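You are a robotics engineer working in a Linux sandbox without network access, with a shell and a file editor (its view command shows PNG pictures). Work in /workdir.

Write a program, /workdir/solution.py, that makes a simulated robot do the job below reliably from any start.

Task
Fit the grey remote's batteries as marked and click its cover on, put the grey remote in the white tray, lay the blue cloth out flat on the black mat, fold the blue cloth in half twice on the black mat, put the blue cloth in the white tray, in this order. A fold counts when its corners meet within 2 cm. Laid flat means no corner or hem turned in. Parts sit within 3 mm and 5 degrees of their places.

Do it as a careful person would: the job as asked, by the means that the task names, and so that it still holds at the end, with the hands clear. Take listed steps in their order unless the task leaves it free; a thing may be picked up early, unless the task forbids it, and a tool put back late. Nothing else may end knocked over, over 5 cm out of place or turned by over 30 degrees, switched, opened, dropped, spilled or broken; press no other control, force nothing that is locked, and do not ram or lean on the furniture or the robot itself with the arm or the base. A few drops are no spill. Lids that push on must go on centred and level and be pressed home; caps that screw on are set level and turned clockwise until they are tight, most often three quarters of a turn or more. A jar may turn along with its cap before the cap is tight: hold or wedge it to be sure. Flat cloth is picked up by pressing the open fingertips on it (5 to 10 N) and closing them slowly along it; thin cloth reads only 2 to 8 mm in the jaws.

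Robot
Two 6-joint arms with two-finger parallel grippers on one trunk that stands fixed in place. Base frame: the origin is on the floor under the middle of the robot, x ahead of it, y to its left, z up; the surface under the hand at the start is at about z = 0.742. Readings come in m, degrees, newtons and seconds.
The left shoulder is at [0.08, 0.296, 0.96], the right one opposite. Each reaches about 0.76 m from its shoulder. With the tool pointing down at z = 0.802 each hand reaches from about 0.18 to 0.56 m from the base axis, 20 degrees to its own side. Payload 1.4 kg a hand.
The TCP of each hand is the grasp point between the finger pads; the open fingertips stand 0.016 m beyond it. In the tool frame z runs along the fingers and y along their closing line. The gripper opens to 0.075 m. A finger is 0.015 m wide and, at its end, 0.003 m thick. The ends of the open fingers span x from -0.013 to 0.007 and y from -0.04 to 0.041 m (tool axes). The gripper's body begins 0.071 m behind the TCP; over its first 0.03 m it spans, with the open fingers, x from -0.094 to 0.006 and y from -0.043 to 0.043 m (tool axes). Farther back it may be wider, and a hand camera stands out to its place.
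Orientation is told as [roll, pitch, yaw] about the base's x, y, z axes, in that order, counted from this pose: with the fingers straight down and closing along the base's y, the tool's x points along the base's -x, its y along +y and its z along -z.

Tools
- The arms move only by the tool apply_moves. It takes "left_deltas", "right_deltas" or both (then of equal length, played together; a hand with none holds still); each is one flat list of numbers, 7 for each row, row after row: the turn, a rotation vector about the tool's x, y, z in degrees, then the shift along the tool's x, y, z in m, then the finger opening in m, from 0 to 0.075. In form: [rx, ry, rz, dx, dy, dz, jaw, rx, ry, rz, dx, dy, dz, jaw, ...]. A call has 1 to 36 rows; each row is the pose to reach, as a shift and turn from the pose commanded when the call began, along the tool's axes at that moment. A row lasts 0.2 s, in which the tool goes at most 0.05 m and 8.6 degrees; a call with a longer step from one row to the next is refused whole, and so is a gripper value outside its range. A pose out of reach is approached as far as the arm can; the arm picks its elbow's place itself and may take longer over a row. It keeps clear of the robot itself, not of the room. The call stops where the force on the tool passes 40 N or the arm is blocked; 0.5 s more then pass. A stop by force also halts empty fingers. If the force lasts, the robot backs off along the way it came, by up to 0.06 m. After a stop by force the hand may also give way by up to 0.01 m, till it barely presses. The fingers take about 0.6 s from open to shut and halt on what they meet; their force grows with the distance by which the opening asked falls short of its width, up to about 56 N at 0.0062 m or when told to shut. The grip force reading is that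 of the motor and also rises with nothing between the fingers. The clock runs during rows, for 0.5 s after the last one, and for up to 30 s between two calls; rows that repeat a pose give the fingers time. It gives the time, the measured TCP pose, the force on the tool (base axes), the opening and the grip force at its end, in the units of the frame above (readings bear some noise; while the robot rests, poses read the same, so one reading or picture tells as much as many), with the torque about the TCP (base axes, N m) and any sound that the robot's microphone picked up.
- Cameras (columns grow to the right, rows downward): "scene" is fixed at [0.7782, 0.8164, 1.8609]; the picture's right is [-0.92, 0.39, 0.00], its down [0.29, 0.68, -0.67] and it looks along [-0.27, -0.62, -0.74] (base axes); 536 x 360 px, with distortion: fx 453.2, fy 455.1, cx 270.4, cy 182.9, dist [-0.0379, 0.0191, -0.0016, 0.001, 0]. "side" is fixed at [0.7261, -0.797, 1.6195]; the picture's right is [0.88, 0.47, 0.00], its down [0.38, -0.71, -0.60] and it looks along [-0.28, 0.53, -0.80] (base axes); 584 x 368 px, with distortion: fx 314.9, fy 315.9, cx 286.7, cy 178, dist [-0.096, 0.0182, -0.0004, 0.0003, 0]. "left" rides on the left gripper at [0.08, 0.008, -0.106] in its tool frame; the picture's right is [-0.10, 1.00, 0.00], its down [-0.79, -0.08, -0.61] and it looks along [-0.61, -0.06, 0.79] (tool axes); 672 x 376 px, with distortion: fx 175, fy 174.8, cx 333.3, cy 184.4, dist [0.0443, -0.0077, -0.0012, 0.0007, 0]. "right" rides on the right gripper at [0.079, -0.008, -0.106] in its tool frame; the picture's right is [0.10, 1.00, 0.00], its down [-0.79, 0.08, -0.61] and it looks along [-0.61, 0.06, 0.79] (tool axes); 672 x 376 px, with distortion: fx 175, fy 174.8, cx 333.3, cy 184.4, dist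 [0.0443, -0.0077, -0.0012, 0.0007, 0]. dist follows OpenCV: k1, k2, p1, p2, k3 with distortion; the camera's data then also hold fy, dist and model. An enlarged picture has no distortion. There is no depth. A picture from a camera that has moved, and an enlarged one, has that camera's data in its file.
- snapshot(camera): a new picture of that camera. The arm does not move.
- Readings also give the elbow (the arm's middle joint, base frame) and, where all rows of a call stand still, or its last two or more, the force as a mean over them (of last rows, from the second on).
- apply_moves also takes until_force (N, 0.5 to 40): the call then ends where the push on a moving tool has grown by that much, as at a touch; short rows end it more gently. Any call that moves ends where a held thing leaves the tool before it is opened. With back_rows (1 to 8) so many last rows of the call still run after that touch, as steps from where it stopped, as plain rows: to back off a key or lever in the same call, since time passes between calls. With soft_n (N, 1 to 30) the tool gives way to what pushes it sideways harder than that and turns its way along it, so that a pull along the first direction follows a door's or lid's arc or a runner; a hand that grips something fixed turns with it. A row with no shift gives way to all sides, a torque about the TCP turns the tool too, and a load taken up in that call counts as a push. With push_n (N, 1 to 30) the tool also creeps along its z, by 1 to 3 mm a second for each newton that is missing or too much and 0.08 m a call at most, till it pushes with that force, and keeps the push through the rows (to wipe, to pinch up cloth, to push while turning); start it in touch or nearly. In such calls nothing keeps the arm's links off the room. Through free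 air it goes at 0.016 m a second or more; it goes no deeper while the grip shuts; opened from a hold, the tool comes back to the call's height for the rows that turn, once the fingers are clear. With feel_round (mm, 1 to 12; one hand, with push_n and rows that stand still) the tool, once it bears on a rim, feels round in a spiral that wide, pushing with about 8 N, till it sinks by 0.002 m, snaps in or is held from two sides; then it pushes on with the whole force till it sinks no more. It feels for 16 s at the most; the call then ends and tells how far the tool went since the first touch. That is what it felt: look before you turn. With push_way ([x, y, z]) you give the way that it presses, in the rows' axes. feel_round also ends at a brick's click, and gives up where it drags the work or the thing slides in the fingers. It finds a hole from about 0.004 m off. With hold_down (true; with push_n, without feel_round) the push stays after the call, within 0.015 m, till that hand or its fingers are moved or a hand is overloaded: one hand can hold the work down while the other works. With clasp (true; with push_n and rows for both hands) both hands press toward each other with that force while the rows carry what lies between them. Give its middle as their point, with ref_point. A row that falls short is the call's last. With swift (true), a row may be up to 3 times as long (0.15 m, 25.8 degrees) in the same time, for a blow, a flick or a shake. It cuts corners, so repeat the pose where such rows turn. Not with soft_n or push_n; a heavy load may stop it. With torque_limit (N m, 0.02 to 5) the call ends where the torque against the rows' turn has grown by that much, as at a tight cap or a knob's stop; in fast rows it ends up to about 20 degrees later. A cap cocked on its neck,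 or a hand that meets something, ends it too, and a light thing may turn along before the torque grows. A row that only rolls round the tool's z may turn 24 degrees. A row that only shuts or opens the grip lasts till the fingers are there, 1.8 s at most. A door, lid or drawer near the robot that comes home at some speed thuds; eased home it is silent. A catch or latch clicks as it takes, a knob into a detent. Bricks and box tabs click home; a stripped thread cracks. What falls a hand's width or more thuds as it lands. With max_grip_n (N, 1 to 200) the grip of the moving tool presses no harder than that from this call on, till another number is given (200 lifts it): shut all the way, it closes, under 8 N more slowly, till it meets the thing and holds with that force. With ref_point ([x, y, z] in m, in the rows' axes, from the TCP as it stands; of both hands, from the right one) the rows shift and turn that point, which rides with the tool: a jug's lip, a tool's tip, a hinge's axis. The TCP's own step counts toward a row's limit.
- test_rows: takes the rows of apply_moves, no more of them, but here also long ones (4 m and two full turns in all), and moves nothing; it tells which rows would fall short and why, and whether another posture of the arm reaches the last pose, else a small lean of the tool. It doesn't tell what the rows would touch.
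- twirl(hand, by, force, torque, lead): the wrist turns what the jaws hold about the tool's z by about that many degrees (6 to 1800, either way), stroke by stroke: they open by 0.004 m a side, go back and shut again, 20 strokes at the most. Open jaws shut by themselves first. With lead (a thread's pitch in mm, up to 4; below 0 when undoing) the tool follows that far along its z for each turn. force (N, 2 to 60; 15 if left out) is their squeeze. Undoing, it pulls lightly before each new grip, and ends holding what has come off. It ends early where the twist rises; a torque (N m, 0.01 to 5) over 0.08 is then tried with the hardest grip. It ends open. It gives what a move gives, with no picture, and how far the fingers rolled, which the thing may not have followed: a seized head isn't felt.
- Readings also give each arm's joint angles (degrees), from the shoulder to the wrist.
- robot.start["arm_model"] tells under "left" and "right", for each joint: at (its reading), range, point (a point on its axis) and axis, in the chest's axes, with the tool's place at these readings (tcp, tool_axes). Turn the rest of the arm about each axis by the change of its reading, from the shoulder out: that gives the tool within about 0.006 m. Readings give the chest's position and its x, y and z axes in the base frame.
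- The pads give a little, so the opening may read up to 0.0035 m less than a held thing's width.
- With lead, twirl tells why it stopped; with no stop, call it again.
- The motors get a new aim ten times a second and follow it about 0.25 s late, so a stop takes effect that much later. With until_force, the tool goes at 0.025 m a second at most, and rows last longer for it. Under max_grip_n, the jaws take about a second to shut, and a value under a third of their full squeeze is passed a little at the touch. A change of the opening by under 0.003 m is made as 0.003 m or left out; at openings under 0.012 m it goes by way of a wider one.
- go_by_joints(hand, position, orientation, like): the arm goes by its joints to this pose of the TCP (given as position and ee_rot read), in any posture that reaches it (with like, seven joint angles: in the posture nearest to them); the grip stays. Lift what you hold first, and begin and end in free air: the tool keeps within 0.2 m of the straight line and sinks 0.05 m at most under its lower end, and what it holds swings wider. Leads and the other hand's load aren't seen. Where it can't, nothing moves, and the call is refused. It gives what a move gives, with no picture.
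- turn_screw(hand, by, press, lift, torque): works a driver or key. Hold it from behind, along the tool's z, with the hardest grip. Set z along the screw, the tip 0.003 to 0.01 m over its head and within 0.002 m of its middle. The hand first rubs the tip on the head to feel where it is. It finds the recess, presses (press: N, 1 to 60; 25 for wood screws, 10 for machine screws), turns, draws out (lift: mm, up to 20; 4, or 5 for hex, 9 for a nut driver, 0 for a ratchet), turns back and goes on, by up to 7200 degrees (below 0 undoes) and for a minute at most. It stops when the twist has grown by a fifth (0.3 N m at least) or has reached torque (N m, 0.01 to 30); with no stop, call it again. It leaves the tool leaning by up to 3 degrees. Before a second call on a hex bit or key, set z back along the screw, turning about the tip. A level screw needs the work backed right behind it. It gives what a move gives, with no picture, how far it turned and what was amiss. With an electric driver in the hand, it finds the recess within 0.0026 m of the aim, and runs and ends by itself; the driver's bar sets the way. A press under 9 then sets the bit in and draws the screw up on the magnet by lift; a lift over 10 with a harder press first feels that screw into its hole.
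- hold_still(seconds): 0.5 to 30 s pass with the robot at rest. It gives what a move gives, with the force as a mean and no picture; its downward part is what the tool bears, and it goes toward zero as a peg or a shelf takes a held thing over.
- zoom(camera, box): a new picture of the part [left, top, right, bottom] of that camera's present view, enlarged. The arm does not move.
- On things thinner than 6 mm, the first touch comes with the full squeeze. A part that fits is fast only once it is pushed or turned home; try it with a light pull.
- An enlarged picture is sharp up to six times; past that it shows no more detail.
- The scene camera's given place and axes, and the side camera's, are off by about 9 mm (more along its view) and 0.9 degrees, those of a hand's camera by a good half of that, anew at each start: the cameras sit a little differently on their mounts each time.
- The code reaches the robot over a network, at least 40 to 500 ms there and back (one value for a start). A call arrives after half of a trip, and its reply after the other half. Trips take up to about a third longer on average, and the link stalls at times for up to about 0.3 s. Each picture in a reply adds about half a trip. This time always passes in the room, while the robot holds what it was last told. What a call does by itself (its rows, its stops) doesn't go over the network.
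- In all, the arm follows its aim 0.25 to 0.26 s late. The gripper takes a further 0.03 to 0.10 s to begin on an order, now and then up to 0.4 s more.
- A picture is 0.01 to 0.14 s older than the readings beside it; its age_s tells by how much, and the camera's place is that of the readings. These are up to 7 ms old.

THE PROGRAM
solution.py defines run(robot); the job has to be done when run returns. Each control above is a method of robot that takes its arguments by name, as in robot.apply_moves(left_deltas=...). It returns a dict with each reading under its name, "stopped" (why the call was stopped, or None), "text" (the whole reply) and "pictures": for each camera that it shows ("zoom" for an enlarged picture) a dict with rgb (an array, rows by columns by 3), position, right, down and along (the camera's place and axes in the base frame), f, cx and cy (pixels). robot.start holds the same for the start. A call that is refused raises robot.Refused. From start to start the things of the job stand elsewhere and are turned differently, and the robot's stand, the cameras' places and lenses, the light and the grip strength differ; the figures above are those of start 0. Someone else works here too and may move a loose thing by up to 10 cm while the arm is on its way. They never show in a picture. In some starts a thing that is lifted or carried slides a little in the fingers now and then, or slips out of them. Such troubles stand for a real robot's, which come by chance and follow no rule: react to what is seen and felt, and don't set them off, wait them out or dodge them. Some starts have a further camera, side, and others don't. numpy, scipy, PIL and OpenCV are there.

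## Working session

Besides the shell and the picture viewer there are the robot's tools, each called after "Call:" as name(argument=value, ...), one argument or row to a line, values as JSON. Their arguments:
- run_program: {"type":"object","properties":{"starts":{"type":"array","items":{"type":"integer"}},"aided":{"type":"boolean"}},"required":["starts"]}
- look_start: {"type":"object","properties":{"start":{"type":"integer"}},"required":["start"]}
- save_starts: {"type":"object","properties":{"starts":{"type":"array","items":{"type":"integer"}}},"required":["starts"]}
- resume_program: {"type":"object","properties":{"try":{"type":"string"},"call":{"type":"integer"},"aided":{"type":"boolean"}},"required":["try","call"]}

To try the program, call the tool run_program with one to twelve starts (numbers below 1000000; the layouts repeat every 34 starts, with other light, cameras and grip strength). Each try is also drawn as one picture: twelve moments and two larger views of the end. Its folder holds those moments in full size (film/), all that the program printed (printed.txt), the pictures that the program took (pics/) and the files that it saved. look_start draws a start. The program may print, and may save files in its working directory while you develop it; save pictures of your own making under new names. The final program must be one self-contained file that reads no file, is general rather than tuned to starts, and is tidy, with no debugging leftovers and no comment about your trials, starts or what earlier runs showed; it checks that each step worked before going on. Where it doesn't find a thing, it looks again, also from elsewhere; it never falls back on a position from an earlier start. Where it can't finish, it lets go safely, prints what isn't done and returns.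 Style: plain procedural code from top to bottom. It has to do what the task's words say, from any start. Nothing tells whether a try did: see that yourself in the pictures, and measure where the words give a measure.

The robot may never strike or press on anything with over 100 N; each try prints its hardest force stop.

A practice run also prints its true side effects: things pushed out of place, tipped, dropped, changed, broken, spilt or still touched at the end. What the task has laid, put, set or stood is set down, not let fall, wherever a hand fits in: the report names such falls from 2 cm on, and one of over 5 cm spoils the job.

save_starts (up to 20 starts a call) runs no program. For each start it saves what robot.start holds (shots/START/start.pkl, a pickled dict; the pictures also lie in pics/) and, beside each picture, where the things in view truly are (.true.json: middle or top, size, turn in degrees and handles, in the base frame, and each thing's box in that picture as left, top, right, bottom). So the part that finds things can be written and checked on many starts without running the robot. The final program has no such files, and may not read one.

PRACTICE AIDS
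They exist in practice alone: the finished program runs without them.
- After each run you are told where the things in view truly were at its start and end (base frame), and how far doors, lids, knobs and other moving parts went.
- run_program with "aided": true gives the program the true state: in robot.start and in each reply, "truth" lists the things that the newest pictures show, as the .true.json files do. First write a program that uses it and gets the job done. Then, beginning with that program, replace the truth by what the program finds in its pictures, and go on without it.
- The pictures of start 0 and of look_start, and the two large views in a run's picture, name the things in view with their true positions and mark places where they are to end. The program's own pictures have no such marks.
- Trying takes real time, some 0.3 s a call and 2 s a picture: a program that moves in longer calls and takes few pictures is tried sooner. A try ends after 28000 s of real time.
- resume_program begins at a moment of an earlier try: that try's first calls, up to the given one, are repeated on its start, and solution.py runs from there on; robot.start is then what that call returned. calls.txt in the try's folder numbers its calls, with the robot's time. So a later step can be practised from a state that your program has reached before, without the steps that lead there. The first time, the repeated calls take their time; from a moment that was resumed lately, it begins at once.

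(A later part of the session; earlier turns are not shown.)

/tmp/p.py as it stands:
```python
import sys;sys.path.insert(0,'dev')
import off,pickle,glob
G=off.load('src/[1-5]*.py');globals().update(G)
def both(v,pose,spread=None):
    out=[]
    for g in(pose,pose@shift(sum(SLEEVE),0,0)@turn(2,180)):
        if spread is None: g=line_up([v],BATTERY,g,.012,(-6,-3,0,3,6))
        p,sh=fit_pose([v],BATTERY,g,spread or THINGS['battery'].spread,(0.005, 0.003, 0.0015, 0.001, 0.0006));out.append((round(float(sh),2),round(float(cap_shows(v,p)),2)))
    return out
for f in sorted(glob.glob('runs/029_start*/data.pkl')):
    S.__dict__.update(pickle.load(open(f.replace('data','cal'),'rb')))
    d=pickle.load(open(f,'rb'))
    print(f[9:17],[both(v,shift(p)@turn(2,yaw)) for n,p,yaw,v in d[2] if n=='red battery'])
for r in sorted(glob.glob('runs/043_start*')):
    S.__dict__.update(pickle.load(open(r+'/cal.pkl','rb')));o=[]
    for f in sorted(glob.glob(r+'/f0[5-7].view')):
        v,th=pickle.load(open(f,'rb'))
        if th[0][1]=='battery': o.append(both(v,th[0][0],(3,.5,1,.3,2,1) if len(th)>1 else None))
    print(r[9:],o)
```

```bash
cd /workdir; cat src/10_arm.py src/20_motion.py
```

```text
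"""Fit the remote's batteries and cover, then spread, fold and stow the cloth.

Poses are 4 x 4 matrices in the base frame, lengths are metres and angles degrees.
"""
from itertools import islice, permutations, product, takewhile
from types import SimpleNamespace

import cv2
import numpy as np
from scipy.ndimage import map_coordinates
from scipy.optimize import least_squares
from scipy.spatial.transform import Rotation

HANDS = ("left", "right")
SIDE = {"left": 1, "right": -1}
OTHER = {"left": "right", "right": "left"}
X, Y, Z = np.eye(3)

MAT_Z = 0.742
TABLE_Z = 0.740
MAT_SIZE = 0.42
TIP = 0.016  # the fingertips stand this far beyond the TCP
OPEN = 0.075

S = SimpleNamespace()  # what is known about the robot and the room during one run


class Failed(Exception):
    """A step cannot be done as planned."""


MISHAPS = Failed, ValueError, IndexError, cv2.error  # a picture that shows nothing of use also upsets the sums


# ---------------------------------------------------------------- geometry

def unit(v):
    return np.asarray(v, float) / (np.linalg.norm(v, axis=-1, keepdims=True) + 1e-12)


def wrap(angle, period=360):
    return (angle + period / 2) % period - period / 2


def heading(v):
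    return np.degrees(np.arctan2(v[1], v[0]))


def way(angle):
    return np.array([np.cos(np.radians(angle)), np.sin(np.radians(angle)), 0.0])


def at_height(point, z):
    return np.array([point[0], point[1], z])


def shift(*offset):
    pose = np.eye(4)
    pose[:3, 3] = np.ravel(offset)
    return pose


def turn(axis, angle):
    """Rotation about the x (0), y (1) or z (2) axis."""
    c, s = np.cos(np.radians(angle)), np.sin(np.radians(angle))
    i, j = (axis + 1) % 3, (axis + 2) % 3
    pose = np.eye(4)
    pose[i, i], pose[i, j], pose[j, i], pose[j, j] = c, -s, s, c
    return pose


def twist(vector):
    pose = np.eye(4)
    pose[:3, :3] = cv2.Rodrigues(np.radians(np.asarray(vector, float)))[0]
    return pose


def twist_of(pose):
    return Rotation.from_matrix(pose[:3, :3]).as_rotvec(degrees=True)


def nudge(step):
    """Pose from three shifts in mm and a rotation vector in degrees."""
    return shift(np.asarray(step[:3]) / 1000) @ twist(step[3:6])


def inv(pose):
    return np.linalg.inv(pose)


def carry(pose, points):
    return np.asarray(points) @ pose[:3, :3].T + pose[:3, 3]


def place(pose):
    return pose[:3, 3].copy()


def yaw_of(pose):
    return heading(pose[:3, 0])


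def moved_to(pose, point):
    return shift(point - place(pose)) @ pose


def between(a, b, part):
    turned = a @ twist(twist_of(inv(a) @ b) * part)
    return moved_to(turned, place(a) + (place(b) - place(a)) * part)


def tool(point, yaw=0.0, lean=0.0, towards=None):
    """Tool pose with the fingers down, their tips swung by `lean` in the direction `towards`."""
    axis = np.cross(way(yaw if towards is None else towards), Z)
    return shift(point) @ twist(axis * lean) @ turn(2, yaw) @ turn(1, 180)


def by_tips(pose):
    """The TCP pose that puts the fingertips where `pose` is."""
    return pose @ shift(0, 0, -TIP)


# ---------------------------------------------------------------- kinematics

SHOULDER = {hand: np.array([0.06, 0.3 * SIDE[hand], 0.96]) for hand in HANDS}
UPPER_ARM, FOREARM, WRIST, HAND = 0.264, (-0.06, 0.245), 0.074, np.array([0.044, 0, 0.1663])
PLATFORM = np.array([[-0.1, -0.44, 0.805], [0.165, 0.44, 0.86]])  # the slab that carries the arms
JOINT_LOW = np.array([-148, -88, 27, -88, 2, -118.0])
JOINT_HIGH = np.array([173, 118, 175, 88, 178, 118.0])
LINK_MASS = (1.2, 0.9, 0.45, 0.4, 0.7)
FLEX = np.array([0, 0.04, 0, 0.33, 0.85, 0.15])  # degrees per N m of load
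PLAY = np.array([0.14, 0.03, 0.02, 0.04, 0.07, 0.05])  # backlash between motor and link
STIFFNESS = np.array([80, 80, 80, 10, 10, 10.0])  # N m per radian
FRICTION = np.array([[-0.3, -0.75, -0.9, -0.6, -0.45, -0.5], [0.3, 0.22, 0.45, 0.6, 0.45, 0.5]])  # degrees of lag, down and up
LOAD_FRICTION = np.array([0, 0.11, 0, 0, 0, 0])  # and more per N m of load


def chain(hand, q):
    """Tool pose, and each joint's point and axis, at the joint angles q."""
    side = SIDE[hand]
    a = shift(SHOULDER[hand]) @ turn(2, -side * q[0])
    b = a @ shift(0.02, 0, 0) @ turn(1, q[1])
    c = b @ shift(0, 0, UPPER_ARM) @ turn(1, q[2])
    d = c @ shift(FOREARM[0], 0, FOREARM[1]) @ turn(1, q[3])
    e = d @ shift(0, 0, WRIST) @ turn(0, -side * q[4])
    pose = e @ turn(1, q[5]) @ turn(0, side * 90) @ shift(HAND)
    points = np.array([link[:3, 3] for link in (a, b, c, d, e, e)])
    axes = np.array([-side * Z, b[:3, 1], b[:3, 1], b[:3, 1], -side * d[:3, 0], e[:3, 1]])
    return pose, points, axes


def forward(hand, q):
    return chain(hand, q)[0]


def inverse(hand, pose):
    """Joint angles for a tool pose, NaN where it is too far away."""
    side = SIDE[hand]
    wrist = carry(pose, -HAND) - SHOULDER[hand]
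    azimuth = heading(wrist)
    local = turn(2, -azimuth) @ pose
    pitch = np.arctan2(local[0, 2], local[2, 2]) % (2 * np.pi)
    q5 = np.degrees(np.arccos(np.clip(-side * local[1, 2], -1, 1)))
    x = np.hypot(wrist[0], wrist[1]) - 0.02 - WRIST * np.sin(pitch)
    z = wrist[2] - WRIST * np.cos(pitch)
    lower = np.hypot(*FOREARM)
    cosine = (x * x + z * z - UPPER_ARM ** 2 - lower ** 2) / (2 * UPPER_ARM * lower)
    if abs(cosine) > 1:
        return np.full(6, np.nan)
    bend = np.arccos(cosine)
    q2 = np.degrees(np.arctan2(x, z) - np.arctan2(lower * np.sin(bend), UPPER_ARM + lower * cosine))
    q3 = np.degrees(bend + np.arctan2(-FOREARM[0], FOREARM[1]))
    pitch = np.degrees(pitch)
    rest = (turn(1, pitch) @ turn(0, -side * q5)).T @ local @ turn(0, -side * 90)
    return np.array([-side * azimuth, q2, q3, pitch - q2 - q3, q5, np.degrees(np.arctan2(rest[0, 2], rest[0, 0]))])


def weight_torque(hand, q):
    pose, points, axes = chain(hand, q)
    centres = [(points[1] + points[2]) / 2, (points[2] + points[3]) / 2, (points[3] + points[4]) / 2,
               points[4] + 0.015 * pose[:3, 2], points[4] + pose[:3, :3] @ [0.005, 0, 0.07]]
    torque = np.zeros(6)
    for link, (centre, mass) in enumerate(zip(centres, LINK_MASS)):
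        arm = centre - points[:link + 2]
        torque[:link + 2] += 9.81 * mass * (axes[:link + 2, 1] * arm[:, 0] - axes[:link + 2, 0] * arm[:, 1])
    return torque


def friction(hand, q, rising):
    """By how much each joint's command must lead it, while its angle is rising or falling."""
    more = LOAD_FRICTION * np.abs(weight_torque(hand, q))
    return np.where(rising, FRICTION[1] + more, FRICTION[0] - more)


def footing(hand, errors):
    """How the arm's mount is truly displaced. errors: 6 joint offsets, 6 of the mount, 6 of the camera."""
    return shift(SHOULDER[hand]) @ nudge(errors[6:12]) @ shift(-SHOULDER[hand])


def true_pose(hand, q, errors=None):
    errors = S.errors[hand] if errors is None else errors
    return footing(hand, errors) @ forward(hand, q + errors[:6] + FLEX * weight_torque(hand, q))


def joints_for(hand, pose):
    """The joint readings at which the tool truly stands at `pose`."""
    errors = S.errors[hand]
    q = inverse(hand, inv(footing(hand, errors)) @ pose)
    return q - errors[:6] - FLEX * weight_torque(hand, q)


def room(hand, pose):
    """Degrees left to the nearest joint limit at a pose; negative if it is out of reach."""
    q = joints_for(hand, pose)
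    return -99.0 if np.isnan(q).any() else float(min((q - JOINT_LOW).min(), (JOINT_HIGH - q).min()))


def box_corners(xs, ys, zs):
    return np.array([(x, y, z) for x in xs for y in ys for z in zs], float)


def balls(hand, q):
    """The hand and the links of an arm as balls: rows of centre and radius."""
    pose, points, _ = chain(hand, q)
    body = np.vstack([np.insert(box_corners((-0.078, -0.015), (-0.027, 0.027), (-0.081, -0.125)), 3, 0.021, 1),
                      np.insert(box_corners((-0.052, 0), (-0.024, 0.024), [-0.032]), 3, 0.014, 1),
                      [(0.09, 0, -0.125, 0.02), (0.05, 0, -0.135, 0.014), (-0.044, 0, -0.166, 0.045)]])
    joints = np.vstack([points[0] - 0.08 * Z, points[1:5]])
    links = np.vstack([np.linspace(a, b, count) for a, b, count in zip(joints, joints[1:], (3, 7, 7, 2))])
    return np.column_stack([carry(pose, body[:, :3]), body[:, 3]]), np.insert(links, 3, 0.04, 1)


def apart(a, b):
    return (np.linalg.norm(a[:, None, :3] - b[:, :3], axis=2) - a[:, 3:] - b[:, 3]).min()


def clearance(hand, pose):
    """How far the hand at a pose stays from the robot's platform, its own arm's foot and the table."""
    q, gaps = joints_for(hand, pose), []
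    for body, links in (balls(hand, q), balls(hand, q + S.errors[hand][:6])):
        platform = np.linalg.norm(body[:, :3] - np.clip(body[:, :3], *PLATFORM), axis=1) - body[:, 3]
        gaps += [platform.min(), apart(body, links[:10]), (body[:, 2] - body[:, 3]).min() - MAT_Z]
    return min(gaps)


def reachable(hand, pose, margin=4, clear=0.006):
    return bool(room(hand, pose) > margin and clearance(hand, pose) > clear + S.wary)


# ---------------------------------------------------------------- motion

def read_pose(hand):
    pose = shift(S.reading[hand + "_position"])
    pose[:3, :3] = Rotation.from_euler("xyz", S.reading[hand + "_ee_rot"], degrees=True).as_matrix()
    return pose @ turn(1, 180)


def note_joints(hand, pose):
    """Keep the motor angles, and the link angles that trail them by the backlash."""
    q = inverse(hand, pose)
    S.motor[hand] = np.delete(S.reading[hand + "_joint angles"], 2) if np.isnan(q).any() or q[2] < 22 else q
    S.link[hand] = np.clip(S.link.get(hand, S.motor[hand]), S.motor[hand] - PLAY, S.motor[hand] + PLAY)


def listen(reply):
    S.heard += [line for line in reply["text"].lower().splitlines() if line.startswith("heard")]
    return reply


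def note(reply):
    S.reading = listen(reply)
    for hand in HANDS:
        note_joints(hand, read_pose(hand))
    return reply


def now(hand):
    return true_pose(hand, S.link[hand])


def aim(hand):
    return true_pose(hand, S.goal[hand])


def gap(hand):
    return S.reading[hand + "_finger_gap"]


def rest(seconds):
    note(S.robot.hold_still(seconds=seconds))


def line(hand, poses, step=0.03):
    """Joint angles along straight lines from the present aim through the poses."""
    path, start = [], aim(hand)
    for pose in poses:
        count = int(np.ceil(max(np.linalg.norm(place(pose) - place(start)) / step,
                                np.linalg.norm(twist_of(inv(start) @ pose)) / 7, 1e-6)))
        path += [between(start, pose, k / count) for k in range(1, count + 1)]
        start = pose
    return track(hand, path)


def track(hand, poses):
    if min(room(hand, pose) for pose in poses) < 1:
        raise Failed(f"the {hand} hand cannot reach {np.round(place(poses[-1]), 3)}")
    return [joints_for(hand, pose) for pose in poses]


def with_friction(hand, path):
    """Commands that lead each joint by its friction, on the side to which it is going."""
    commands, last = [], S.link[hand]
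    lead = np.clip(S.command[hand] - last, friction(hand, last, False), friction(hand, last, True))
    for q in path:
        going = np.abs(q - last) > 0.06
        lead = np.where(going, friction(hand, q, q > last), lead)
        last = np.where(going, q, last)
        commands.append(np.clip(last + lead, JOINT_LOW, JOINT_HIGH - 0.5))
    return commands


def rows_needed(hand, start, end):
    """Into how many rows an even change of the joint angles must be cut."""
    for count in range(1, 200):
        poses = [forward(hand, q) for q in np.linspace(start, end, count + 1)]
        steps = (inv(a) @ b for a, b in zip(poses, poses[1:]))
        if all(np.linalg.norm(place(step)) < 0.047 and np.linalg.norm(twist_of(step)) < 8.3 for step in steps):
            return count
    raise Failed("a pose is out of reach")


def play(commands, jaws=None, **options):
    """Send rows of joint commands, for one hand or both; False if the call was stopped."""
    if any(np.isnan(rows).any() for rows in commands.values()):
        raise Failed("a pose is out of reach")
    count = max(len(rows) for rows in commands.values())
    rows = {hand: [] for hand in commands}
    last = {hand: S.command[hand] for hand in commands}
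    for k in range(count):
        goal = {hand: path[min(k, len(path) - 1)] for hand, path in commands.items()}
        parts = max(rows_needed(hand, last[hand], goal[hand]) for hand in commands)
        for hand in commands:
            jaw = (jaws or {}).get(hand, S.jaw[hand])
            jaw = jaw[min(k, len(jaw) - 1)] if np.ndim(jaw) else jaw
            rows[hand] += [(last[hand] + (goal[hand] - last[hand]) * n / parts, jaw) for n in range(1, parts + 1)]
        last = goal
    for first in range(0, len(rows[hand]), 36):
        deltas = {}
        for hand in commands:
            back = inv(forward(hand, S.command[hand]))
            steps = [(back @ forward(hand, q), jaw) for q, jaw in rows[hand][first:first + 36]]
            deltas[hand + "_deltas"] = [float(v) for step, jaw in steps for v in (*twist_of(step), *place(step), jaw)]
        try:
            reply = note(S.robot.apply_moves(**deltas, **options))
        except S.robot.Refused as refusal:
            raise Failed(f"a move was refused: {refusal}") from refusal
        for hand in commands:
            S.command[hand], S.jaw[hand] = rows[hand][first:first + 36][-1]
        if reply["stopped"] or "short" in reply["text"]:
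            S.grazed |= "robot's body" in reply["text"]
            for hand in HANDS if reply["stopped"] else commands:  # a stop drops what both arms were told
                S.command[hand], S.goal[hand] = S.motor[hand].copy(), S.link[hand].copy()
                S.unsure.add(hand)
            return False
    return True


def follow(paths, jaws=None, pause=0, **options):
    """Move along joint paths, then stand for `pause` rows."""
    commands = {hand: with_friction(hand, path) for hand, path in paths.items()}
    for hand, path in paths.items():
        S.goal[hand] = path[-1]
    return play({hand: rows + rows[-1:] * pause for hand, rows in commands.items()}, jaws, **options)


def go(hand, *poses, jaw=None, step=0.03, pause=0, **options):
    return follow({hand: line(hand, poses, step)}, None if jaw is None else {hand: jaw}, pause, **options)


def grip(hand, jaw, pause=0, **options):
    return play({hand: [S.command[hand]] * (1 + pause)}, {hand: jaw}, **options)


def bearing(hand, q, force):
    """The joint commands under which the soft arm, standing at q, presses its fingertips on with `force`."""
    pose, points, axes = chain(hand, q)
    give = np.degrees(np.cross(axes, carry(pose, [0, 0, TIP]) - points) @ force / STIFFNESS)
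    return q + give + friction(hand, q, give > 0) * np.minimum(np.abs(give), 1) * [1, 1, 1, 0, 0, 0]


def resync(hand):
    """After a stop the commanded pose is not known; in free air, set it anew."""
    if hand in S.unsure:
        pose = forward(hand, S.command[hand])
        angles = Rotation.from_matrix((pose @ turn(1, 180))[:3, :3]).as_euler("xyz", degrees=True)
        try:
            note(S.robot.go_by_joints(hand=hand, position=place(pose).tolist(), orientation=angles.tolist()))
            S.unsure.discard(hand)
        except S.robot.Refused:
            pass


def swing(hand, *poses, step=0.04):
    """Joint angles from the present aim through the poses, evenly in every joint."""
    path = [S.goal[hand]]
    for end in track(hand, poses):
        far = np.linalg.norm(place(forward(hand, end)) - place(forward(hand, path[-1])))
        path += list(np.linspace(path[-1], end, int(max(far / step, np.abs(end - path[-1]).max() / 7.5)) + 2)[1:])
    return path[1:]


def together(paths):
    """Joint paths drawn out to the same length."""
    count = max(len(path) for path in paths.values())
    parts = np.arange(1, count + 1) / count
    return {hand: list(np.column_stack([np.interp(parts * len(path), range(len(path) + 1), angles) for angles in np.transpose([S.goal[hand], *path])]))
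            for hand, path in paths.items()}


def travel(hand, pose, jaw=None, pause=0):
    """Swing to a pose through free air."""
    resync(hand)
    if not follow({hand: swing(hand, pose)}, None if jaw is None else {hand: jaw}, pause):
        raise Failed(f"the {hand} arm was stopped on its way")


def glide(hand, pose, jaw=None, pause=0, step=0.04):
    """Like travel, but with the tool on a straight line, bent outward where the robot itself is in the way."""
    resync(hand)
    path, start = swing(hand, pose, step=step), place(aim(hand))
    for k, q in enumerate(path[:-1]):
        station = moved_to(true_pose(hand, q), start + (place(pose) - start) * (k + 1) / len(path))
        options_here = (shift(out, 0, out / 3) @ station for out in np.arange(0, 0.09, 0.015))
        path[k] = next((joints_for(hand, option) for option in options_here if reachable(hand, option, 1)), q)
    if not follow({hand: path}, None if jaw is None else {hand: jaw}, pause):
        raise Failed(f"the {hand} hand was stopped on its way")


def fingertips(hand):
    return carry(aim(hand), [0, 0, TIP])


def rise(hand, height, jaw=None):
    """Lift the fingertips to at least this height, giving way toward the shoulder at the end of the reach."""
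    start = aim(hand)
    up = max(height - fingertips(hand)[2], 0)
    inward = unit(at_height(SHOULDER[hand] - place(start), 0))
    for back in np.arange(0, 0.12, 0.01):
        pose = shift(up * Z + back * inward) @ start
        if room(hand, pose) > 1.5:
            return go(hand, pose, jaw=jaw, step=0.025) if up else True
    return False


def press(hand, force):
    """Push down with this force where the fingertips now stand; 0 eases the push off."""
    S.goal[hand] = S.link[hand].copy()
    start, end = S.command[hand], bearing(hand, S.link[hand], -force * Z)
    return play({hand: [start + (end - start) * part for part in (0.25, 0.5, 0.75, 1, 1)]})


def settle(hand, pose, within=0.001, tries=6, height=0.0028):
    """Edge the tool to a nearby pose. The heavy joints move in jerks, so the wrist takes out the last millimetres."""
    for _ in range(tries):
        q, off = S.link[hand], place(pose) - place(now(hand))
        turned = twist_of(pose @ inv(now(hand)))
        if np.hypot(*off[:2]) < within and abs(off[2]) < height and np.linalg.norm(turned) < 1.5:
            return True
        if np.hypot(*off[:2]) > 0.004 or abs(off[2]) > height or np.linalg.norm(turned[:2]) > 1.5:
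            step = track(hand, [pose])[0] - q
            step[np.abs(step) < [0.1, 0.25, 0.25, 0.15, 0.15, 0.3]] = 0
        else:
            tcp, points, axes = chain(hand, q)
            effect = np.column_stack([np.cross(axes, place(tcp) - points)[:, :2], axes[:, 2] * 0.03])[3:]
            step = np.r_[0, 0, 0, np.degrees(np.linalg.solve(effect.T, [*off[:2], np.radians(turned[2]) * 0.03]))]
            step[np.abs(step) < [0, 0, 0, 0.08, 0.08, 0.3]] = 0
        sign, lag = np.sign(step), S.command[hand] - q
        lead = sign * np.maximum(sign * lag, 0.7 * np.abs(friction(hand, q, step > 0)))
        S.goal[hand] = q + step
        if not play({hand: [np.where(sign, q + 0.9 * step + lead, S.command[hand])] * 2}):
            return False
    return False


def begin(robot):
    S.__dict__.clear()
    S.robot, S.heard, S.unsure, S.wary, S.grazed = robot, [], set(HANDS), 0, False
    S.motor, S.link, S.lens, S.mount, S.fixed, S.tint = {}, {}, {}, {}, {}, {}
    S.errors = {hand: ERROR_MEAN.copy() for hand in HANDS}
    note(robot.start)
    S.jaw = {hand: min(gap(hand), OPEN) for hand in HANDS}
    S.goal = {hand: S.link[hand].copy() for hand in HANDS}
    S.command = {hand: S.motor[hand].copy() for hand in HANDS}
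    for name, picture in robot.start["pictures"].items():
        S.lens[name], S.tint[name] = lens_of(picture), np.ones(3, np.float32)
        if name in HANDS:
            S.mount[name] = inv(read_pose(name)) @ given_pose(picture)
        else:
            S.fixed[name] = given_pose(picture)
```

```bash
cd /workdir; cat dev/dbg.py dev/p.py dev/x.py dev/cl.py dev/b.sh dev/l3.py; tail -60 runs/098_start22/solution.py
```

```text
# ---- development helpers
import pickle, time, os, sys, traceback
np.set_printoptions(precision=4,suppress=True,linewidth=170)
T0=time.time()
def DBG(*a):
    with open('log.txt','a') as f: print('[%5.0f|%4.0f]'%(S.reading['t'],time.time()-T0),*a,file=f)
def save_state(name):
    pickle.dump({k:v for k,v in S.__dict__.items() if k not in('robot',)},open(name+'.pkl','wb'))
    DBG('STATE',name,'call',S.robot.calls)
class Spy:
    def __init__(s,robot,calls=0): s.r=robot;s.calls=calls;s.start=robot.start;s.Refused=robot.Refused;s.last=robot.start;s.truth={}; s.keep(robot.start)
    def keep(s,r):
        for n in {t['name'] for t in r.get('truth',[])}: s.truth[n]=[t for t in r['truth'] if t['name']==n]
    def __getattr__(s,n):
        def f(**k):
            s.calls+=1;r=getattr(s.r,n)(**k);s.last=r;s.keep(r)
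            if n not in('snapshot','zoom','test_rows'):
                ex=[l for l in r['text'].split('\n') if not l.startswith(('t:','left_','right_','chest','left joints','right joints','stops so far'))]
                tag=' '.join(ex)
                for a,b in(('would meet the other arm','MEET'),('held thing left','left tool'),('was blocked','blocked')):
                    if a in tag and 'leant' not in tag: tag=b
                if ex and tag!=s.__dict__.get('tag'): DBG('   >>',s.calls,tag)
                if tag=='blocked' or 'passed its limit' in tag: DBG('   STOP',' '.join(ex)[:200],[(r[h+'_position'],r[h+'_contact_force'],r[h+'_ft_torque'],r[h+'_joint angles'],np.round(S.goal[h])) for h in HANDS])
                s.tag=tag
            return r
        return f
def load_state(robot,path,calls):
    S.__dict__.update(pickle.load(open(path,'rb')));S.robot=Spy(robot,calls)
def truth(name): return S.robot.truth.get(name)
def show(h,tag=''):
    a,n=aim(h),now(h);r=S.reading
    DBG(tag,h,'p',place(n),'err',np.round((place(n)-place(a))*1000,1),np.round(twist_of(n@inv(a)),1),'F',r[h+'_contact_force'],'gap',gap(h),r[h+'_finger_force'],'q',np.round(S.motor[h]))
def keep(view,name):
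    pickle.dump(view,open(name+'.view','wb'));cv2.imwrite(name+'.png',view.rgb[...,::-1]);return view
def guard(f):
    def run(robot):
        try: f(robot)
        except Exception: DBG(traceback.format_exc())
    return run
def W(p):
    m=truth('black mat')[0]['top']; return carry(S.mat@turn(2,wrap(-yaw_of(S.mat),90)+yaw_of(S.mat))@shift(-np.array(m)),p)
def tcorners(): return W(np.array(truth('blue cloth')[0]['own_corners']))
def tcloth(tag=''):
    c=truth('blue cloth')[0];DBG(tag,'cloth',np.round(tcorners(),3).tolist(),'open',c['lies_open'],'top',c['top_z'])
def shot(name,cam,centre,half=0.22):
    v=look_closely(cam,np.array(centre)+box_corners(*[(-half*.7,half*.7)]*3));return keep(v,name)
def overlay(view,things,name=None):
    im=view.rgb[...,::-1].copy()
    for pose,pieces in things:
        for piece in pieces:
            for p in silhouette(view,pose,piece,4)[1]:
                if np.isfinite(p).all(): cv2.circle(im,tuple(np.round(p).astype(int).tolist()),0,(0,255,255),-1)
    if name: cv2.imwrite(name+'.png',im)
    return im
NK=[0]
def keep_fit(view,things):
    NK[0]+=1;overlay(view,[(p,THINGS[n].pieces) for p,n in things],'f%02d'%NK[0])
    pickle.dump((SimpleNamespace(**{k:v for k,v in view.__dict__.items() if k!='shades'}),things),open('f%02d.view'%NK[0],'wb'))
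def tparts():
    look('scene');r=truth('grey remote')[0];R=shift(r['centre'])@turn(2,r['yaw']+180)@shift(0,0,-.011)
    DBG('TRUE',[(n[:3],np.round(carry(inv(R),t['centre'])*1000).tolist(),round(wrap(t['yaw']-r['yaw']+180)),t['tilt']) for n in('red battery','battery cover') for t in truth(n) or []])
def save_state(name):
    pickle.dump({k:v for k,v in S.__dict__.items() if k not in('robot','views')},open(name+'.pkl','wb'))
    DBG('STATE',name,'call',S.robot.calls)
def rec(tag,goal):
    h=S.load.hand;DBG('  ',tag,np.round(place(inv(S.place['remote']@shift(place(goal)))@now(h)@S.load.held)*1000,1),S.reading[h+'_contact_force'])
def tparts():
    if not S.robot.truth: return
    look('scene');r=truth('grey remote')[0];R=shift(r['centre'])@turn(2,r['yaw']+180)@shift(0,0,-.011)
    DBG('TRUE',[(n[:3],np.round(carry(inv(R),t['centre'])*1000).tolist(),round(wrap(t['yaw']-r['yaw']+180)),t['tilt']) for n in('red battery','battery cover') for t in truth(n) or []])
NP=[0]
def pic(im,kind):
    NP[0]+=1;cv2.imwrite('%s%03d.png'%(kind,NP[0]),im);return NP[0]
def mark(view,points):
    im=view.rgb[...,::-1].copy()
    for p,c in zip(points,((0,255,255),(0,0,255),(0,255,0),(255,0,255))):
        if p is not None and np.isfinite(project(view,np.array([p]))).all(): cv2.circle(im,tuple(np.round(project(view,np.array([p]))[0]).astype(int).tolist()),4,c,-1)
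    pic(im,'m')
PEEK=[True]
def peek(hand):
    if PEEK[0]: mark(look_closely(hand,carry(now(hand),box_corners((-0.035,0.035),(-0.04,0.04),(TIP,)))),carry(now(hand),box_corners((0,),(-gap(hand)/2,gap(hand)/2),(TIP,))))
def draw_survey(cloth,views):
    m=place(S.mat) if cloth is None or np.abs(cloth.middle-place(S.mat))[:2].max()<.2 else cloth.middle
    c=.0014;st=np.arange(.27,-.27,-c);g=np.stack(np.broadcast_arrays(m[0]+st[:,None],m[1]+st[None],MAT_Z+.002),-1)
    tops=[np.stack([sample(v.rgb[...,k].astype(np.float32),project(v,g)) for k in(2,1,0)],-1) for v in views]
    im=np.nan_to_num(tops[[v.name for v in views].index('scene')]).astype(np.uint8)
    px=lambda p:(int(round((m[1]+.27-p[1])/c)),int(round((m[0]+.27-p[0])/c)))
    t=truth('blue cloth')
    if t:
        for p in tcorners(): cv2.circle(im,px(p),5,(0,0,255),1)
    if cloth:
        for p in cloth.rim[::2]: cv2.circle(im,px(p),0,(255,255,255),-1)
        for k,v in enumerate(cloth.corners): cv2.circle(im,px(v.tip),2,(0,255,255),-1);cv2.putText(im,str(k),px(v.tip-.02*v.inward+[-.005,.005,0]),0,.45,(0,255,255),1)
        cv2.putText(im,'%.2f'%cloth.area+(' (%.2f)'%t[0]['lies_open'] if t else ''),(5,im.shape[0]-8),0,.6,(255,255,255),1)
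    n=pic(im,'s');pickle.dump((cloth,tcorners() if t else None,t,S.mat,[SimpleNamespace(**{k:v for k,v in w.__dict__.items() if k!='shades'}) for w in views]),open('s%03d.sv'%n,'wb'))
    if cloth: DBG('SURVEY',n,'area %.2f'%cloth.area,[(k,round(v.angle),round(v.blunt*1000)) for k,v in enumerate(cloth.corners)])
def tc(tag):
    if not S.robot.truth: return
    look('scene');p=tcorners();c=truth('blue cloth')[0]
    DBG(tag,np.round(p*1000-[0,0,742]).astype(int).tolist(),'open',c['lies_open'],'top',round(c['top_z']*1000-742),'d',sorted(round(np.linalg.norm(p[i]-p[j])*1000) for i in range(4) for j in range(i)))
def old_state(robot,path,calls):
    load_state(robot,path,calls);S.tint={n:np.ones(3,np.float32) for n in S.lens};S.heard=[];S.holds=[]
    for n in S.lens: learn_tint(look(n))
    S.table=within(S.mat,.3,.5)
LAST=[]
def scene(c,h=.16):
    if PEEK[0]: pic(shot('x','scene',c,h).rgb[...,::-1],'m')
def start_number(): return int(os.getcwd().split('start')[-1])
def bench(robot,run='086'):
    S.__dict__.update(pickle.load(open('/workdir/runs/%s_start%d/stowed.pkl'%(run,start_number()),'rb')));S.robot=Spy(robot,0)
    S.link={};note(robot.start);S.wary=0;S.grazed=False;S.fallen=set();S.unsure=set(HANDS);S.holds=[];S.dice=np.random.default_rng(0);S.slack=.02
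    S.jaw={h:min(gap(h),OPEN) for h in HANDS};S.goal={h:S.link[h].copy() for h in HANDS};S.command={h:S.motor[h].copy() for h in HANDS}
    forget_spreading()
def keep_top(view,corner,ways,tip):
    t=None
    if S.robot.truth:
        look('scene');t=tcorners()
        DBG('   top',None if tip is None else np.round(np.dot(ways,tip-corner)*1000),'true',[np.round(np.r_[np.dot(ways,p-corner),p[2]-MAT_Z]*1000).astype(int).tolist() for p in t if np.linalg.norm(p-corner)<.08])
    mark(view,[corner+.003*Z,None,tip]);n='h%03d'%NP[0]
    pickle.dump(SimpleNamespace(**{k:v for k,v in view.__dict__.items() if k!='shades'}),open(n+'.view','wb'));pickle.dump((t,corner,ways),open(n+'.tc','wb'))
P=SimpleNamespace(d2=.035,o2=.04,k2=.010,x2=.002,apart=.01,n=18)
if 'start' in os.getcwd():
    _k=start_number()
    P.roll=(0,20,40)[_k%3];P.H=(.06,.12,.24)[(_k+_k//3)%3]
@guard
def run(robot):
    bench(robot);PEEK[0]=True
    do_cloth()
# cloth only; the small parts stay where they are
@guard
def run(robot):
    begin(Spy(robot));S.place,S.filled,S.load,S.holds,S.fallen={},[],None,[],set()
    get_bearings();S.table=table_cells(look_over());PEEK[0]=False
    t=find_tray();S.place['remote']=t@shift(.103,0,0);save_state('stowed')
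    do_cloth();save_state('end')
#!/bin/bash
cd /workdir; cat "$@" > solution.py; python3 -m py_compile solution.py
import sys,re,glob
# fold log: python3 dev/l3.py RUN [starts]
run=sys.argv[1]
for d in sorted(glob.glob('/workdir/runs/%s_start*'%run)):
    s=d.split('start')[-1]
    if len(sys.argv)>2 and s not in sys.argv[2:]: continue
    print('==',s);o=''
    for l in open(d+'/log.txt'):
        m=re.match(r'\[ *(\d+)\|[ \d]+\] *(.*)',l)
        if not m: continue
        t,x=m[1],m[2]
        dd=re.search(r'open (\S+) top (\d+) d \[(.*)\]',x)
        if x.startswith('STATE fold'): print(o);o=' %s F%s/%s'%(t,x.split()[1][4:].split('_')[0],x.split()[-1])
        elif x.startswith('MISHAP'): o+=' !'+x[7:32]
        elif x.startswith('miss'): o+=' '+re.sub(r"[ '{}]|\.0|left|right|misses|:",'',x)
        elif dd and not o.split()[1:2]==['F-1'] and o:
            v=[int(k) for k in dd[3].split(',')];tag=x.split()[0]
            if tag in('now','off','splayed','placed'): o+=' %s(%s)'%(tag[0],'%d,%d'%tuple(v[:2]) if v[-1]>200 and v[0]<150 else dd[1] if v[0]>=150 else v[-1])
        elif dd and x.startswith('now'): o+=' '+dd[1][1:]
    print(o)
        cv2.putText(im,'%.2f'%cloth.area+(' (%.2f)'%t[0]['lies_open'] if t else ''),(5,im.shape[0]-8),0,.6,(255,255,255),1)
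    n=pic(im,'s');pickle.dump((cloth,tcorners() if t else None,t,S.mat,[SimpleNamespace(**{k:v for k,v in w.__dict__.items() if k!='shades'}) for w in views]),open('s%03d.sv'%n,'wb'))
    if cloth: DBG('SURVEY',n,'area %.2f'%cloth.area,[(k,round(v.angle),round(v.blunt*1000)) for k,v in enumerate(cloth.corners)])
def tc(tag):
    if not S.robot.truth: return
    look('scene');p=tcorners();c=truth('blue cloth')[0]
    DBG(tag,np.round(p*1000-[0,0,742]).astype(int).tolist(),'open',c['lies_open'],'top',round(c['top_z']*1000-742),'d',sorted(round(np.linalg.norm(p[i]-p[j])*1000) for i in range(4) for j in range(i)))
def old_state(robot,path,calls):
    load_state(robot,path,calls);S.tint={n:np.ones(3,np.float32) for n in S.lens};S.heard=[];S.holds=[]
    for n in S.lens: learn_tint(look(n))
    S.table=within(S.mat,.3,.5)
LAST=[]
def scene(c,h=.16):
    if PEEK[0]: pic(shot('x','scene',c,h).rgb[...,::-1],'m')
def start_number(): return int(os.getcwd().split('start')[-1])
def bench(robot,run='086'):
    S.__dict__.update(pickle.load(open('/workdir/runs/%s_start%d/stowed.pkl'%(run,start_number()),'rb')));S.robot=Spy(robot,0)
    S.link={};note(robot.start);S.unsure=set(HANDS);S.holds=[];S.dice=np.random.default_rng(0);S.slack=.02
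    S.jaw={h:min(gap(h),OPEN) for h in HANDS};S.goal={h:S.link[h].copy() for h in HANDS};S.command={h:S.motor[h].copy() for h in HANDS}
    forget_spreading()
P=SimpleNamespace(o=.045,inset=.014,d2=.035,o2=.04,d3=.024,k2=.006,apart=.01,n=18,beak=1)
def edge_point(hand, pose, guess, inward):
    rise(hand, MAT_Z + 0.07)
    travel(hand, above(hand, pose, guess), P.o, pause=1)
    points = blue_near(hand, guess, 0.04)
    lane = points[np.abs((points - guess) @ np.cross(inward, Z)) < 0.03]
    found = guess + np.percentile((lane - guess) @ inward, 1) * inward; mark(LAST[0], [guess, found])
    return found
def flat_pose(point,yaw,lean): return by_tips(tool(at_height(point, MAT_Z) + 0.007 * abs(np.sin(np.radians(lean))) * (Z + way(yaw)), yaw, lean))
def halve(cloth, far):
    near, u = OTHER[far], SIDE[far]
    tips = four_corners(cloth)[1]; DBG('tips',np.round(tips*1000))
    ends = {near: (tips[0] + tips[1]) / 2, far: (tips[2] + tips[3]) / 2}
    yaw = heading(ends[far] - ends[near]); side = u * way(yaw + 90)
    def held(hand, point, roll):
        return reaching(hand, swung(by_tips(tool(point, yaw, 12 * (hand == near))), -roll * side))
    park(near); at = {}
    for hand, inward, inset in ((far, -way(yaw), .014), (near, way(yaw), P.inset)):
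        lean = 12 * (hand == near)
        point = edge_point(hand, flat_pose(ends[hand] + inset * inward, yaw, lean), ends[hand], inward) + inset * inward
        if hand == near: DBG('apart', arms_apart({h: aim(h) for h in HANDS}), arms_apart({far: aim(far), near: flat_pose(point, yaw, lean)}))
        met = nip(hand, flat_pose(point, yaw, lean), P.o)
        DBG('met', np.round((met - point) * 1000)); S.holds.append(hand); at[hand] = point; tc('nipped')
        if hand == far:
            check_holds(go(far, held(far, at_height(point, MAT_Z + .025), 58), step=.012, pause=1)); scene(point)
    def move(*stations, pause=1):
        paths = {h: line(h, [held(h, at_height(at[h] + along * side, MAT_Z + up), 58 * (h == far)) for along, up in stations], .015) for h in HANDS}
        check_holds(follow(together(paths), pause=pause)); DBG('apart', arms_apart({h: aim(h) for h in HANDS}))
    m=(at[far]+at[near])/2
    move((0, .05), (0, .165)); tc('hung'); scene(at_height(m,.82)); pic(shot('x','side',at_height(m,.82),.16).rgb[...,::-1],'m') if 'side' in S.lens else 0
    move((-.03, .16), (0, .135), (.06, .09)); tc('mid'); scene(m)
    move((.115, .045), (.145, .014)); tc('placed'); scene(m+.07*side)
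    S.holds = []
    play({h: [S.command[h]] * 3 for h in HANDS}, {h: .022 for h in HANDS})
    follow(together({h: line(h, [held(h, at_height(at[h] + along * side, MAT_Z + up), 58 * (h == far)) for along, up in ((.165, .03), (.17, .09))], .015) for h in HANDS}), pause=1); tc('off')
@guard
def run(robot):
    bench(robot);cloth=survey();tc('now')
    halve(cloth,'right')
    cloth=survey();tc('now');scene(cloth.middle,.12)
```

```bash
cd /workdir; cat dev/hd.py dev/sub.py dev/mm.sh dev/ll.sh dev/l1.sh; sed -n 1,200p src/30_camera.py
```

```text
import sys,glob,pickle,json
exec(''.join(open(f).read() for f in sorted(glob.glob('/workdir/src/[1-8]*.py'))))
exec(open('/workdir/dev/dbg.py').read())
def sub(f,*pairs):
    s=open(f).read()
    for a,b in zip(pairs[::2],pairs[1::2]):
        assert s.count(a)==1,(f,a,s.count(a))
        s=s.replace(a,b)
    open(f,'w').write(s)
#!/bin/bash
# mm.sh n glob cols scale: montage of the last n run folders
cd /workdir; F=""; for R in $(ls -dt runs/*|head -$1|tac); do F="$F $(ls $R/$2.png 2>/dev/null| grep -v film.png | awk -F/ '{print substr($3,2) "\t" $0}' | sort | cut -f2)"; done; python3 dev/m.py a ${3:-4} ${4:-0.5} $F
#!/bin/bash
# ll.sh n [regex]: logs of the last n run folders
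cd /workdir; date +%H:%M; for R in $(ls -dt runs/*|head -$1|tac); do echo "== $R"; grep -E "${2:-.}" $R/log.txt | grep -v -E '^ *(File|try: f)|~~|\^\^' | sed -E 's/^\[ *([0-9]+)\|[ 0-9]+\]/\1/; s/np.float(32|64)//g; s/ +/ /g; s/\.0\b//g; s/, /,/g' | cut -c1-${W:-170} | tail -${T:-60}; done
#!/bin/bash
# l1.sh run_start [regex] : one log
cd /workdir; grep -E "${2:-.}" runs/$1/log.txt | grep -v -E '^ *(File|try: f)|~~|\^\^' | sed -E 's/^\[ *([0-9]+)\|[ 0-9]+\]/\1/; s/np.float(32|64)//g; s/ +/ /g; s/\.0\b//g; s/, /,/g' | cut -c1-${W:-170}
# ---------------------------------------------------------------- cameras

def lens_of(picture):
    matrix = np.array([[picture["f"], 0, picture["cx"]], [0, picture.get("fy") or picture["f"], picture["cy"]], [0, 0, 1]])
    distortion = np.zeros(5) if picture.get("dist") is None else np.array(picture["dist"], float)
    return SimpleNamespace(matrix=matrix, distortion=distortion, size=np.array(picture["rgb"].shape[1::-1]))


def given_pose(picture):
    u, _, v = np.linalg.svd(np.column_stack([picture["right"], picture["down"], picture["along"]]))
    pose = shift(picture["position"])
    pose[:3, :3] = u @ v
    return pose


def mount(hand, errors=None):
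    """The camera's true pose in the tool frame."""
    errors = S.errors[hand] if errors is None else errors
    return shift(errors[12:15] / 1000) @ twist(errors[15:18]) @ S.mount[hand]


def camera(name):
    """A view without a picture: where a camera now stands, and its lens."""
    pose = now(name) @ mount(name) if name in HANDS else S.fixed[name]
    return SimpleNamespace(name=name, pose=pose, lens=S.lens[name])


def view_of(name, picture):
    if name in HANDS:
        note_joints(name, given_pose(picture) @ inv(S.mount[name]))
    view = camera(name)
    view.rgb, view.lens = picture["rgb"], lens_of(picture)
    view.arms = {hand: (S.link[hand].copy(), gap(hand)) for hand in HANDS}
    return view


def look(name):
    return view_of(name, listen(S.robot.snapshot(camera=name))["pictures"][name])


def look_closely(name, points):
    """An enlarged picture that holds the given points, as far as the camera sees them."""
    view = camera(name)
    pixels = project(view, points)
    pixels = np.clip(pixels[np.isfinite(pixels[:, 0])], 0, view.lens.size)
    if not len(pixels):
        return look(name)
    low, high = pixels.min(0), pixels.max(0)
    half = view.lens.size / 2 * np.clip(((high - low + 2) / view.lens.size).max(), 1 / 6, 1)
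    if half[0] > view.lens.size[0] / 2.4:
        return look(name)
    middle = np.clip((low + high) / 2, half, view.lens.size - half)
    box = [int(round(v)) for v in (*(middle - half), *(middle + half))]
    return view_of(name, listen(S.robot.zoom(camera=name, box=box))["pictures"]["zoom"])


def pixels_of(lens, local):
    """Pixels of points given in the camera's own axes; NaN far outside its field."""
    depth = np.where(local[..., 2] > 0.35 * np.linalg.norm(local, axis=-1), local[..., 2], np.nan)
    x, y = local[..., 0] / depth, local[..., 1] / depth
    k1, k2, p1, p2, k3 = lens.distortion
    r2 = x * x + y * y
    scale = 1 + r2 * (k1 + r2 * (k2 + r2 * k3))
    x, y = x * scale + 2 * p1 * x * y + p2 * (r2 + 2 * x * x), y * scale + p1 * (r2 + 2 * y * y) + 2 * p2 * x * y
    return np.stack([lens.matrix[0, 0] * x + lens.matrix[0, 2], lens.matrix[1, 1] * y + lens.matrix[1, 2]], -1)


def project(view, points):
    return pixels_of(view.lens, carry(inv(view.pose), points))


def rays(view, pixels):
    flat = cv2.undistortPoints(np.asarray(pixels, float).reshape(-1, 1, 2), view.lens.matrix, view.lens.distortion)[:, 0]
    return unit(np.column_stack([flat, np.ones(len(flat))]) @ view.pose[:3, :3].T)


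def on_plane(view, pixels, z):
    along = rays(view, pixels)
    return place(view.pose) + along * ((z - view.pose[2, 3]) / along[:, 2:])


def sample(image, pixels):
    """Image values at pixels; NaN outside the picture."""
    pixels = np.nan_to_num(pixels, nan=-9.0)
    return map_coordinates(image, [pixels[..., 1], pixels[..., 0]], order=1, cval=np.nan, output=np.float32)


def gripper_hulls(opening):
    """Convex pieces, in the tool frame, that enclose the fingers and the gripper's body."""
    fingers = [np.vstack([box_corners((-0.009, 0.008), (side * (opening / 2 - 0.001), side * (opening / 2 + 0.005)), [TIP + 0.001]),
                          box_corners((-0.075, 0.01), (side * (opening / 2 - 0.002), side * (opening / 2 + 0.04)), [-0.06])])
               for side in (-1, 1)]
    return fingers + [box_corners((-0.096, 0.008), (-0.05, 0.05), (-0.05, -0.2))]


def cover_up(mask, view, hull):
    """Mark the pixels that a convex body hides."""
    mixed = hull[:, None, None] + (hull[None, :, None] - hull[:, None, None]) * np.linspace(0, 0.5, 7)[:, None]
    pixels = project(view, mixed.reshape(-1, 3))
    pixels = pixels[np.isfinite(pixels[:, 0])]
    if len(pixels) > 2:
        cv2.fillConvexPoly(mask, cv2.convexHull(np.round(pixels).astype(np.int32)), 1)


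def hidden_by_robot(view):
    """Mask of the pixels that the grippers, the arms and their platform may hide."""
    mask = np.zeros(view.rgb.shape[:2], np.uint8)
    for hand, (q, opening) in view.arms.items():
        pose = true_pose(hand, q)
        hulls = [carry(pose, hull) for hull in gripper_hulls(opening)]
        if hand != view.name:
            ball = box_corners(*[(-0.035, 0.035)] * 3)
            joints = chain(hand, q)[1]
            hulls += [np.vstack([ball + a, ball + b]) for a, b in zip(joints[:4], joints[1:5])]
            hulls.append(carry(pose, box_corners((0, 0.1), (-0.02, 0.02), (-0.09, -0.14))))
        else:
            hulls += [carry(footing(hand, S.errors[hand]), box_corners((0.05, 0.167), (y, y + 0.11), PLATFORM[:, 2]))
                      for y in np.arange(-0.44, 0.4, 0.11)]
        for hull in hulls:
            cover_up(mask, view, hull)
    return mask > 0


def shades(view, blur=0.8):
    """Brightness and colour shares of a picture, NaN where the robot hides the room."""
    rgb = cv2.GaussianBlur(view.rgb.astype(np.float32), (0, 0), blur) / S.tint[view.name] + 2
    rgb[hidden_by_robot(view)] = np.nan
    red, green, blue = np.moveaxis(rgb / rgb.sum(2, keepdims=True), 2, 0)
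    greenness = green - (red + blue) / 2
    return SimpleNamespace(light=rgb.mean(2), green=greenness, blue=blue - red - 0.35 * greenness, red=red - green,
                           pale=rgb.min(2) / np.nanpercentile(rgb[::4, ::4, 1], 80))


def outline(size_x, size_y, count, margin=0.03):
    """Points along the edges of a centred rectangle, and the outward direction at each."""
    along = np.linspace(margin - 0.5, 0.5 - margin, count)
    points, outward = [], []
    for direction in (X, Y, -X, -Y):
        points.append((direction / 2 + np.outer(along, np.cross(Z, direction))) * [size_x, size_y, 0])
        outward.append(np.tile(direction, (count, 1)))
    return np.vstack(points), np.vstack(outward)


def find_edges(image, middle, normal, reach, or_falls=False):
    """Where the image rises most steeply along each normal, within `reach` pixels, and by how much."""
    offsets = np.arange(-reach - 2, reach + 2.1, 0.5)
    profile = sample(image, middle[:, None] + offsets[:, None] * normal[:, None])
    slope = np.nan_to_num(profile[:, 4:] - profile[:, :-4])
    slope = np.abs(slope) if or_falls else slope
    best = slope.argmax(1)
    near = np.abs(np.arange(slope.shape[1]) - best[:, None]) < 5
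    weight = np.clip(slope - 0.6 * slope.max(1, keepdims=True), 0, None) * near
    offset = (weight * offsets[2:-2]).sum(1) / (weight.sum(1) + 1e-9)
    usable = (best > 0) & (best < slope.shape[1] - 1) & np.isfinite(profile).all(1)
    return middle + offset[:, None] * normal, np.where(usable, slope.max(1), 0)


def edge_misses(view, pose, points, found, normal):
    return np.nan_to_num(((project(view, carry(pose, points)) - found) * normal).sum(1))


# ---------------------------------------------------------------- calibration on the mat

ERROR_MEAN = np.r_[0, 0, 0.2, -1, 0, 0, -4, 0, -0.5, 0, -0.85, 0, np.zeros(6)]
ERROR_SPREAD = np.r_[0.4, 0.4, 0.4, 2.2, 2.2, 2.2, 20, 20, 4, 0.3, 0.4, 1, 4, 4, 4, 0.3, 0.3, 0.3]
MAT_EDGE, MAT_OUT = outline(MAT_SIZE, MAT_SIZE, 60)
MAT_EDGE[:, 2] = TABLE_Z - MAT_Z  # the outline that shows is the mat's foot


def on_mat(points):
    return (np.abs(carry(inv(S.mat), points)[..., :2]) < MAT_SIZE / 2).all(-1)


def mat_contrast(view, green, pose, band=0.014):
    """How well a mat at `pose` shows as a colourless square within the green top."""
    outer = sample(green, project(view, carry(pose, MAT_EDGE + band * MAT_OUT)))
    inner = sample(green, project(view, carry(pose, MAT_EDGE - band * MAT_OUT)))
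    return np.nansum(np.clip(outer, 0, 0.07) - np.clip(inner, 0, 0.07))


def mat_edges(view, seen, pose, reach):
    image = seen.green if reach > 4 else np.log(seen.light)
    middle = project(view, carry(pose, MAT_EDGE))
    along = unit(project(view, carry(pose, MAT_EDGE + 0.001 * np.cross(Z, MAT_OUT))) - middle)
    normal = along[:, ::-1] * [-1, 1]
    found, strength = find_edges(image, middle, normal, reach)
    good = (strength > 0) & (sample(seen.green, found + 3 * normal) > 0.045) & (np.abs(sample(seen.green, found - 3 * normal)) < 0.035)
    return MAT_EDGE[good], found[good], normal[good]


def learn_tint(view):
    """The mat is grey, so its colour in a picture is the camera's colour cast."""
    pixels = project(view, carry(S.mat, MAT_EDGE * 0.9))
    colour = np.array([np.nanmedian(sample(view.rgb[..., k], pixels)) for k in range(3)], np.float32)
    S.tint[view.name] = colour / colour.mean()


def pose_from_mat(view, reaches=(10, 5, 2.5, 2.5)):
    """The camera pose at which the mat's edges fit the picture, and how firmly they fix it; None if they don't."""
    seen, step = shades(view), np.zeros(6)
```

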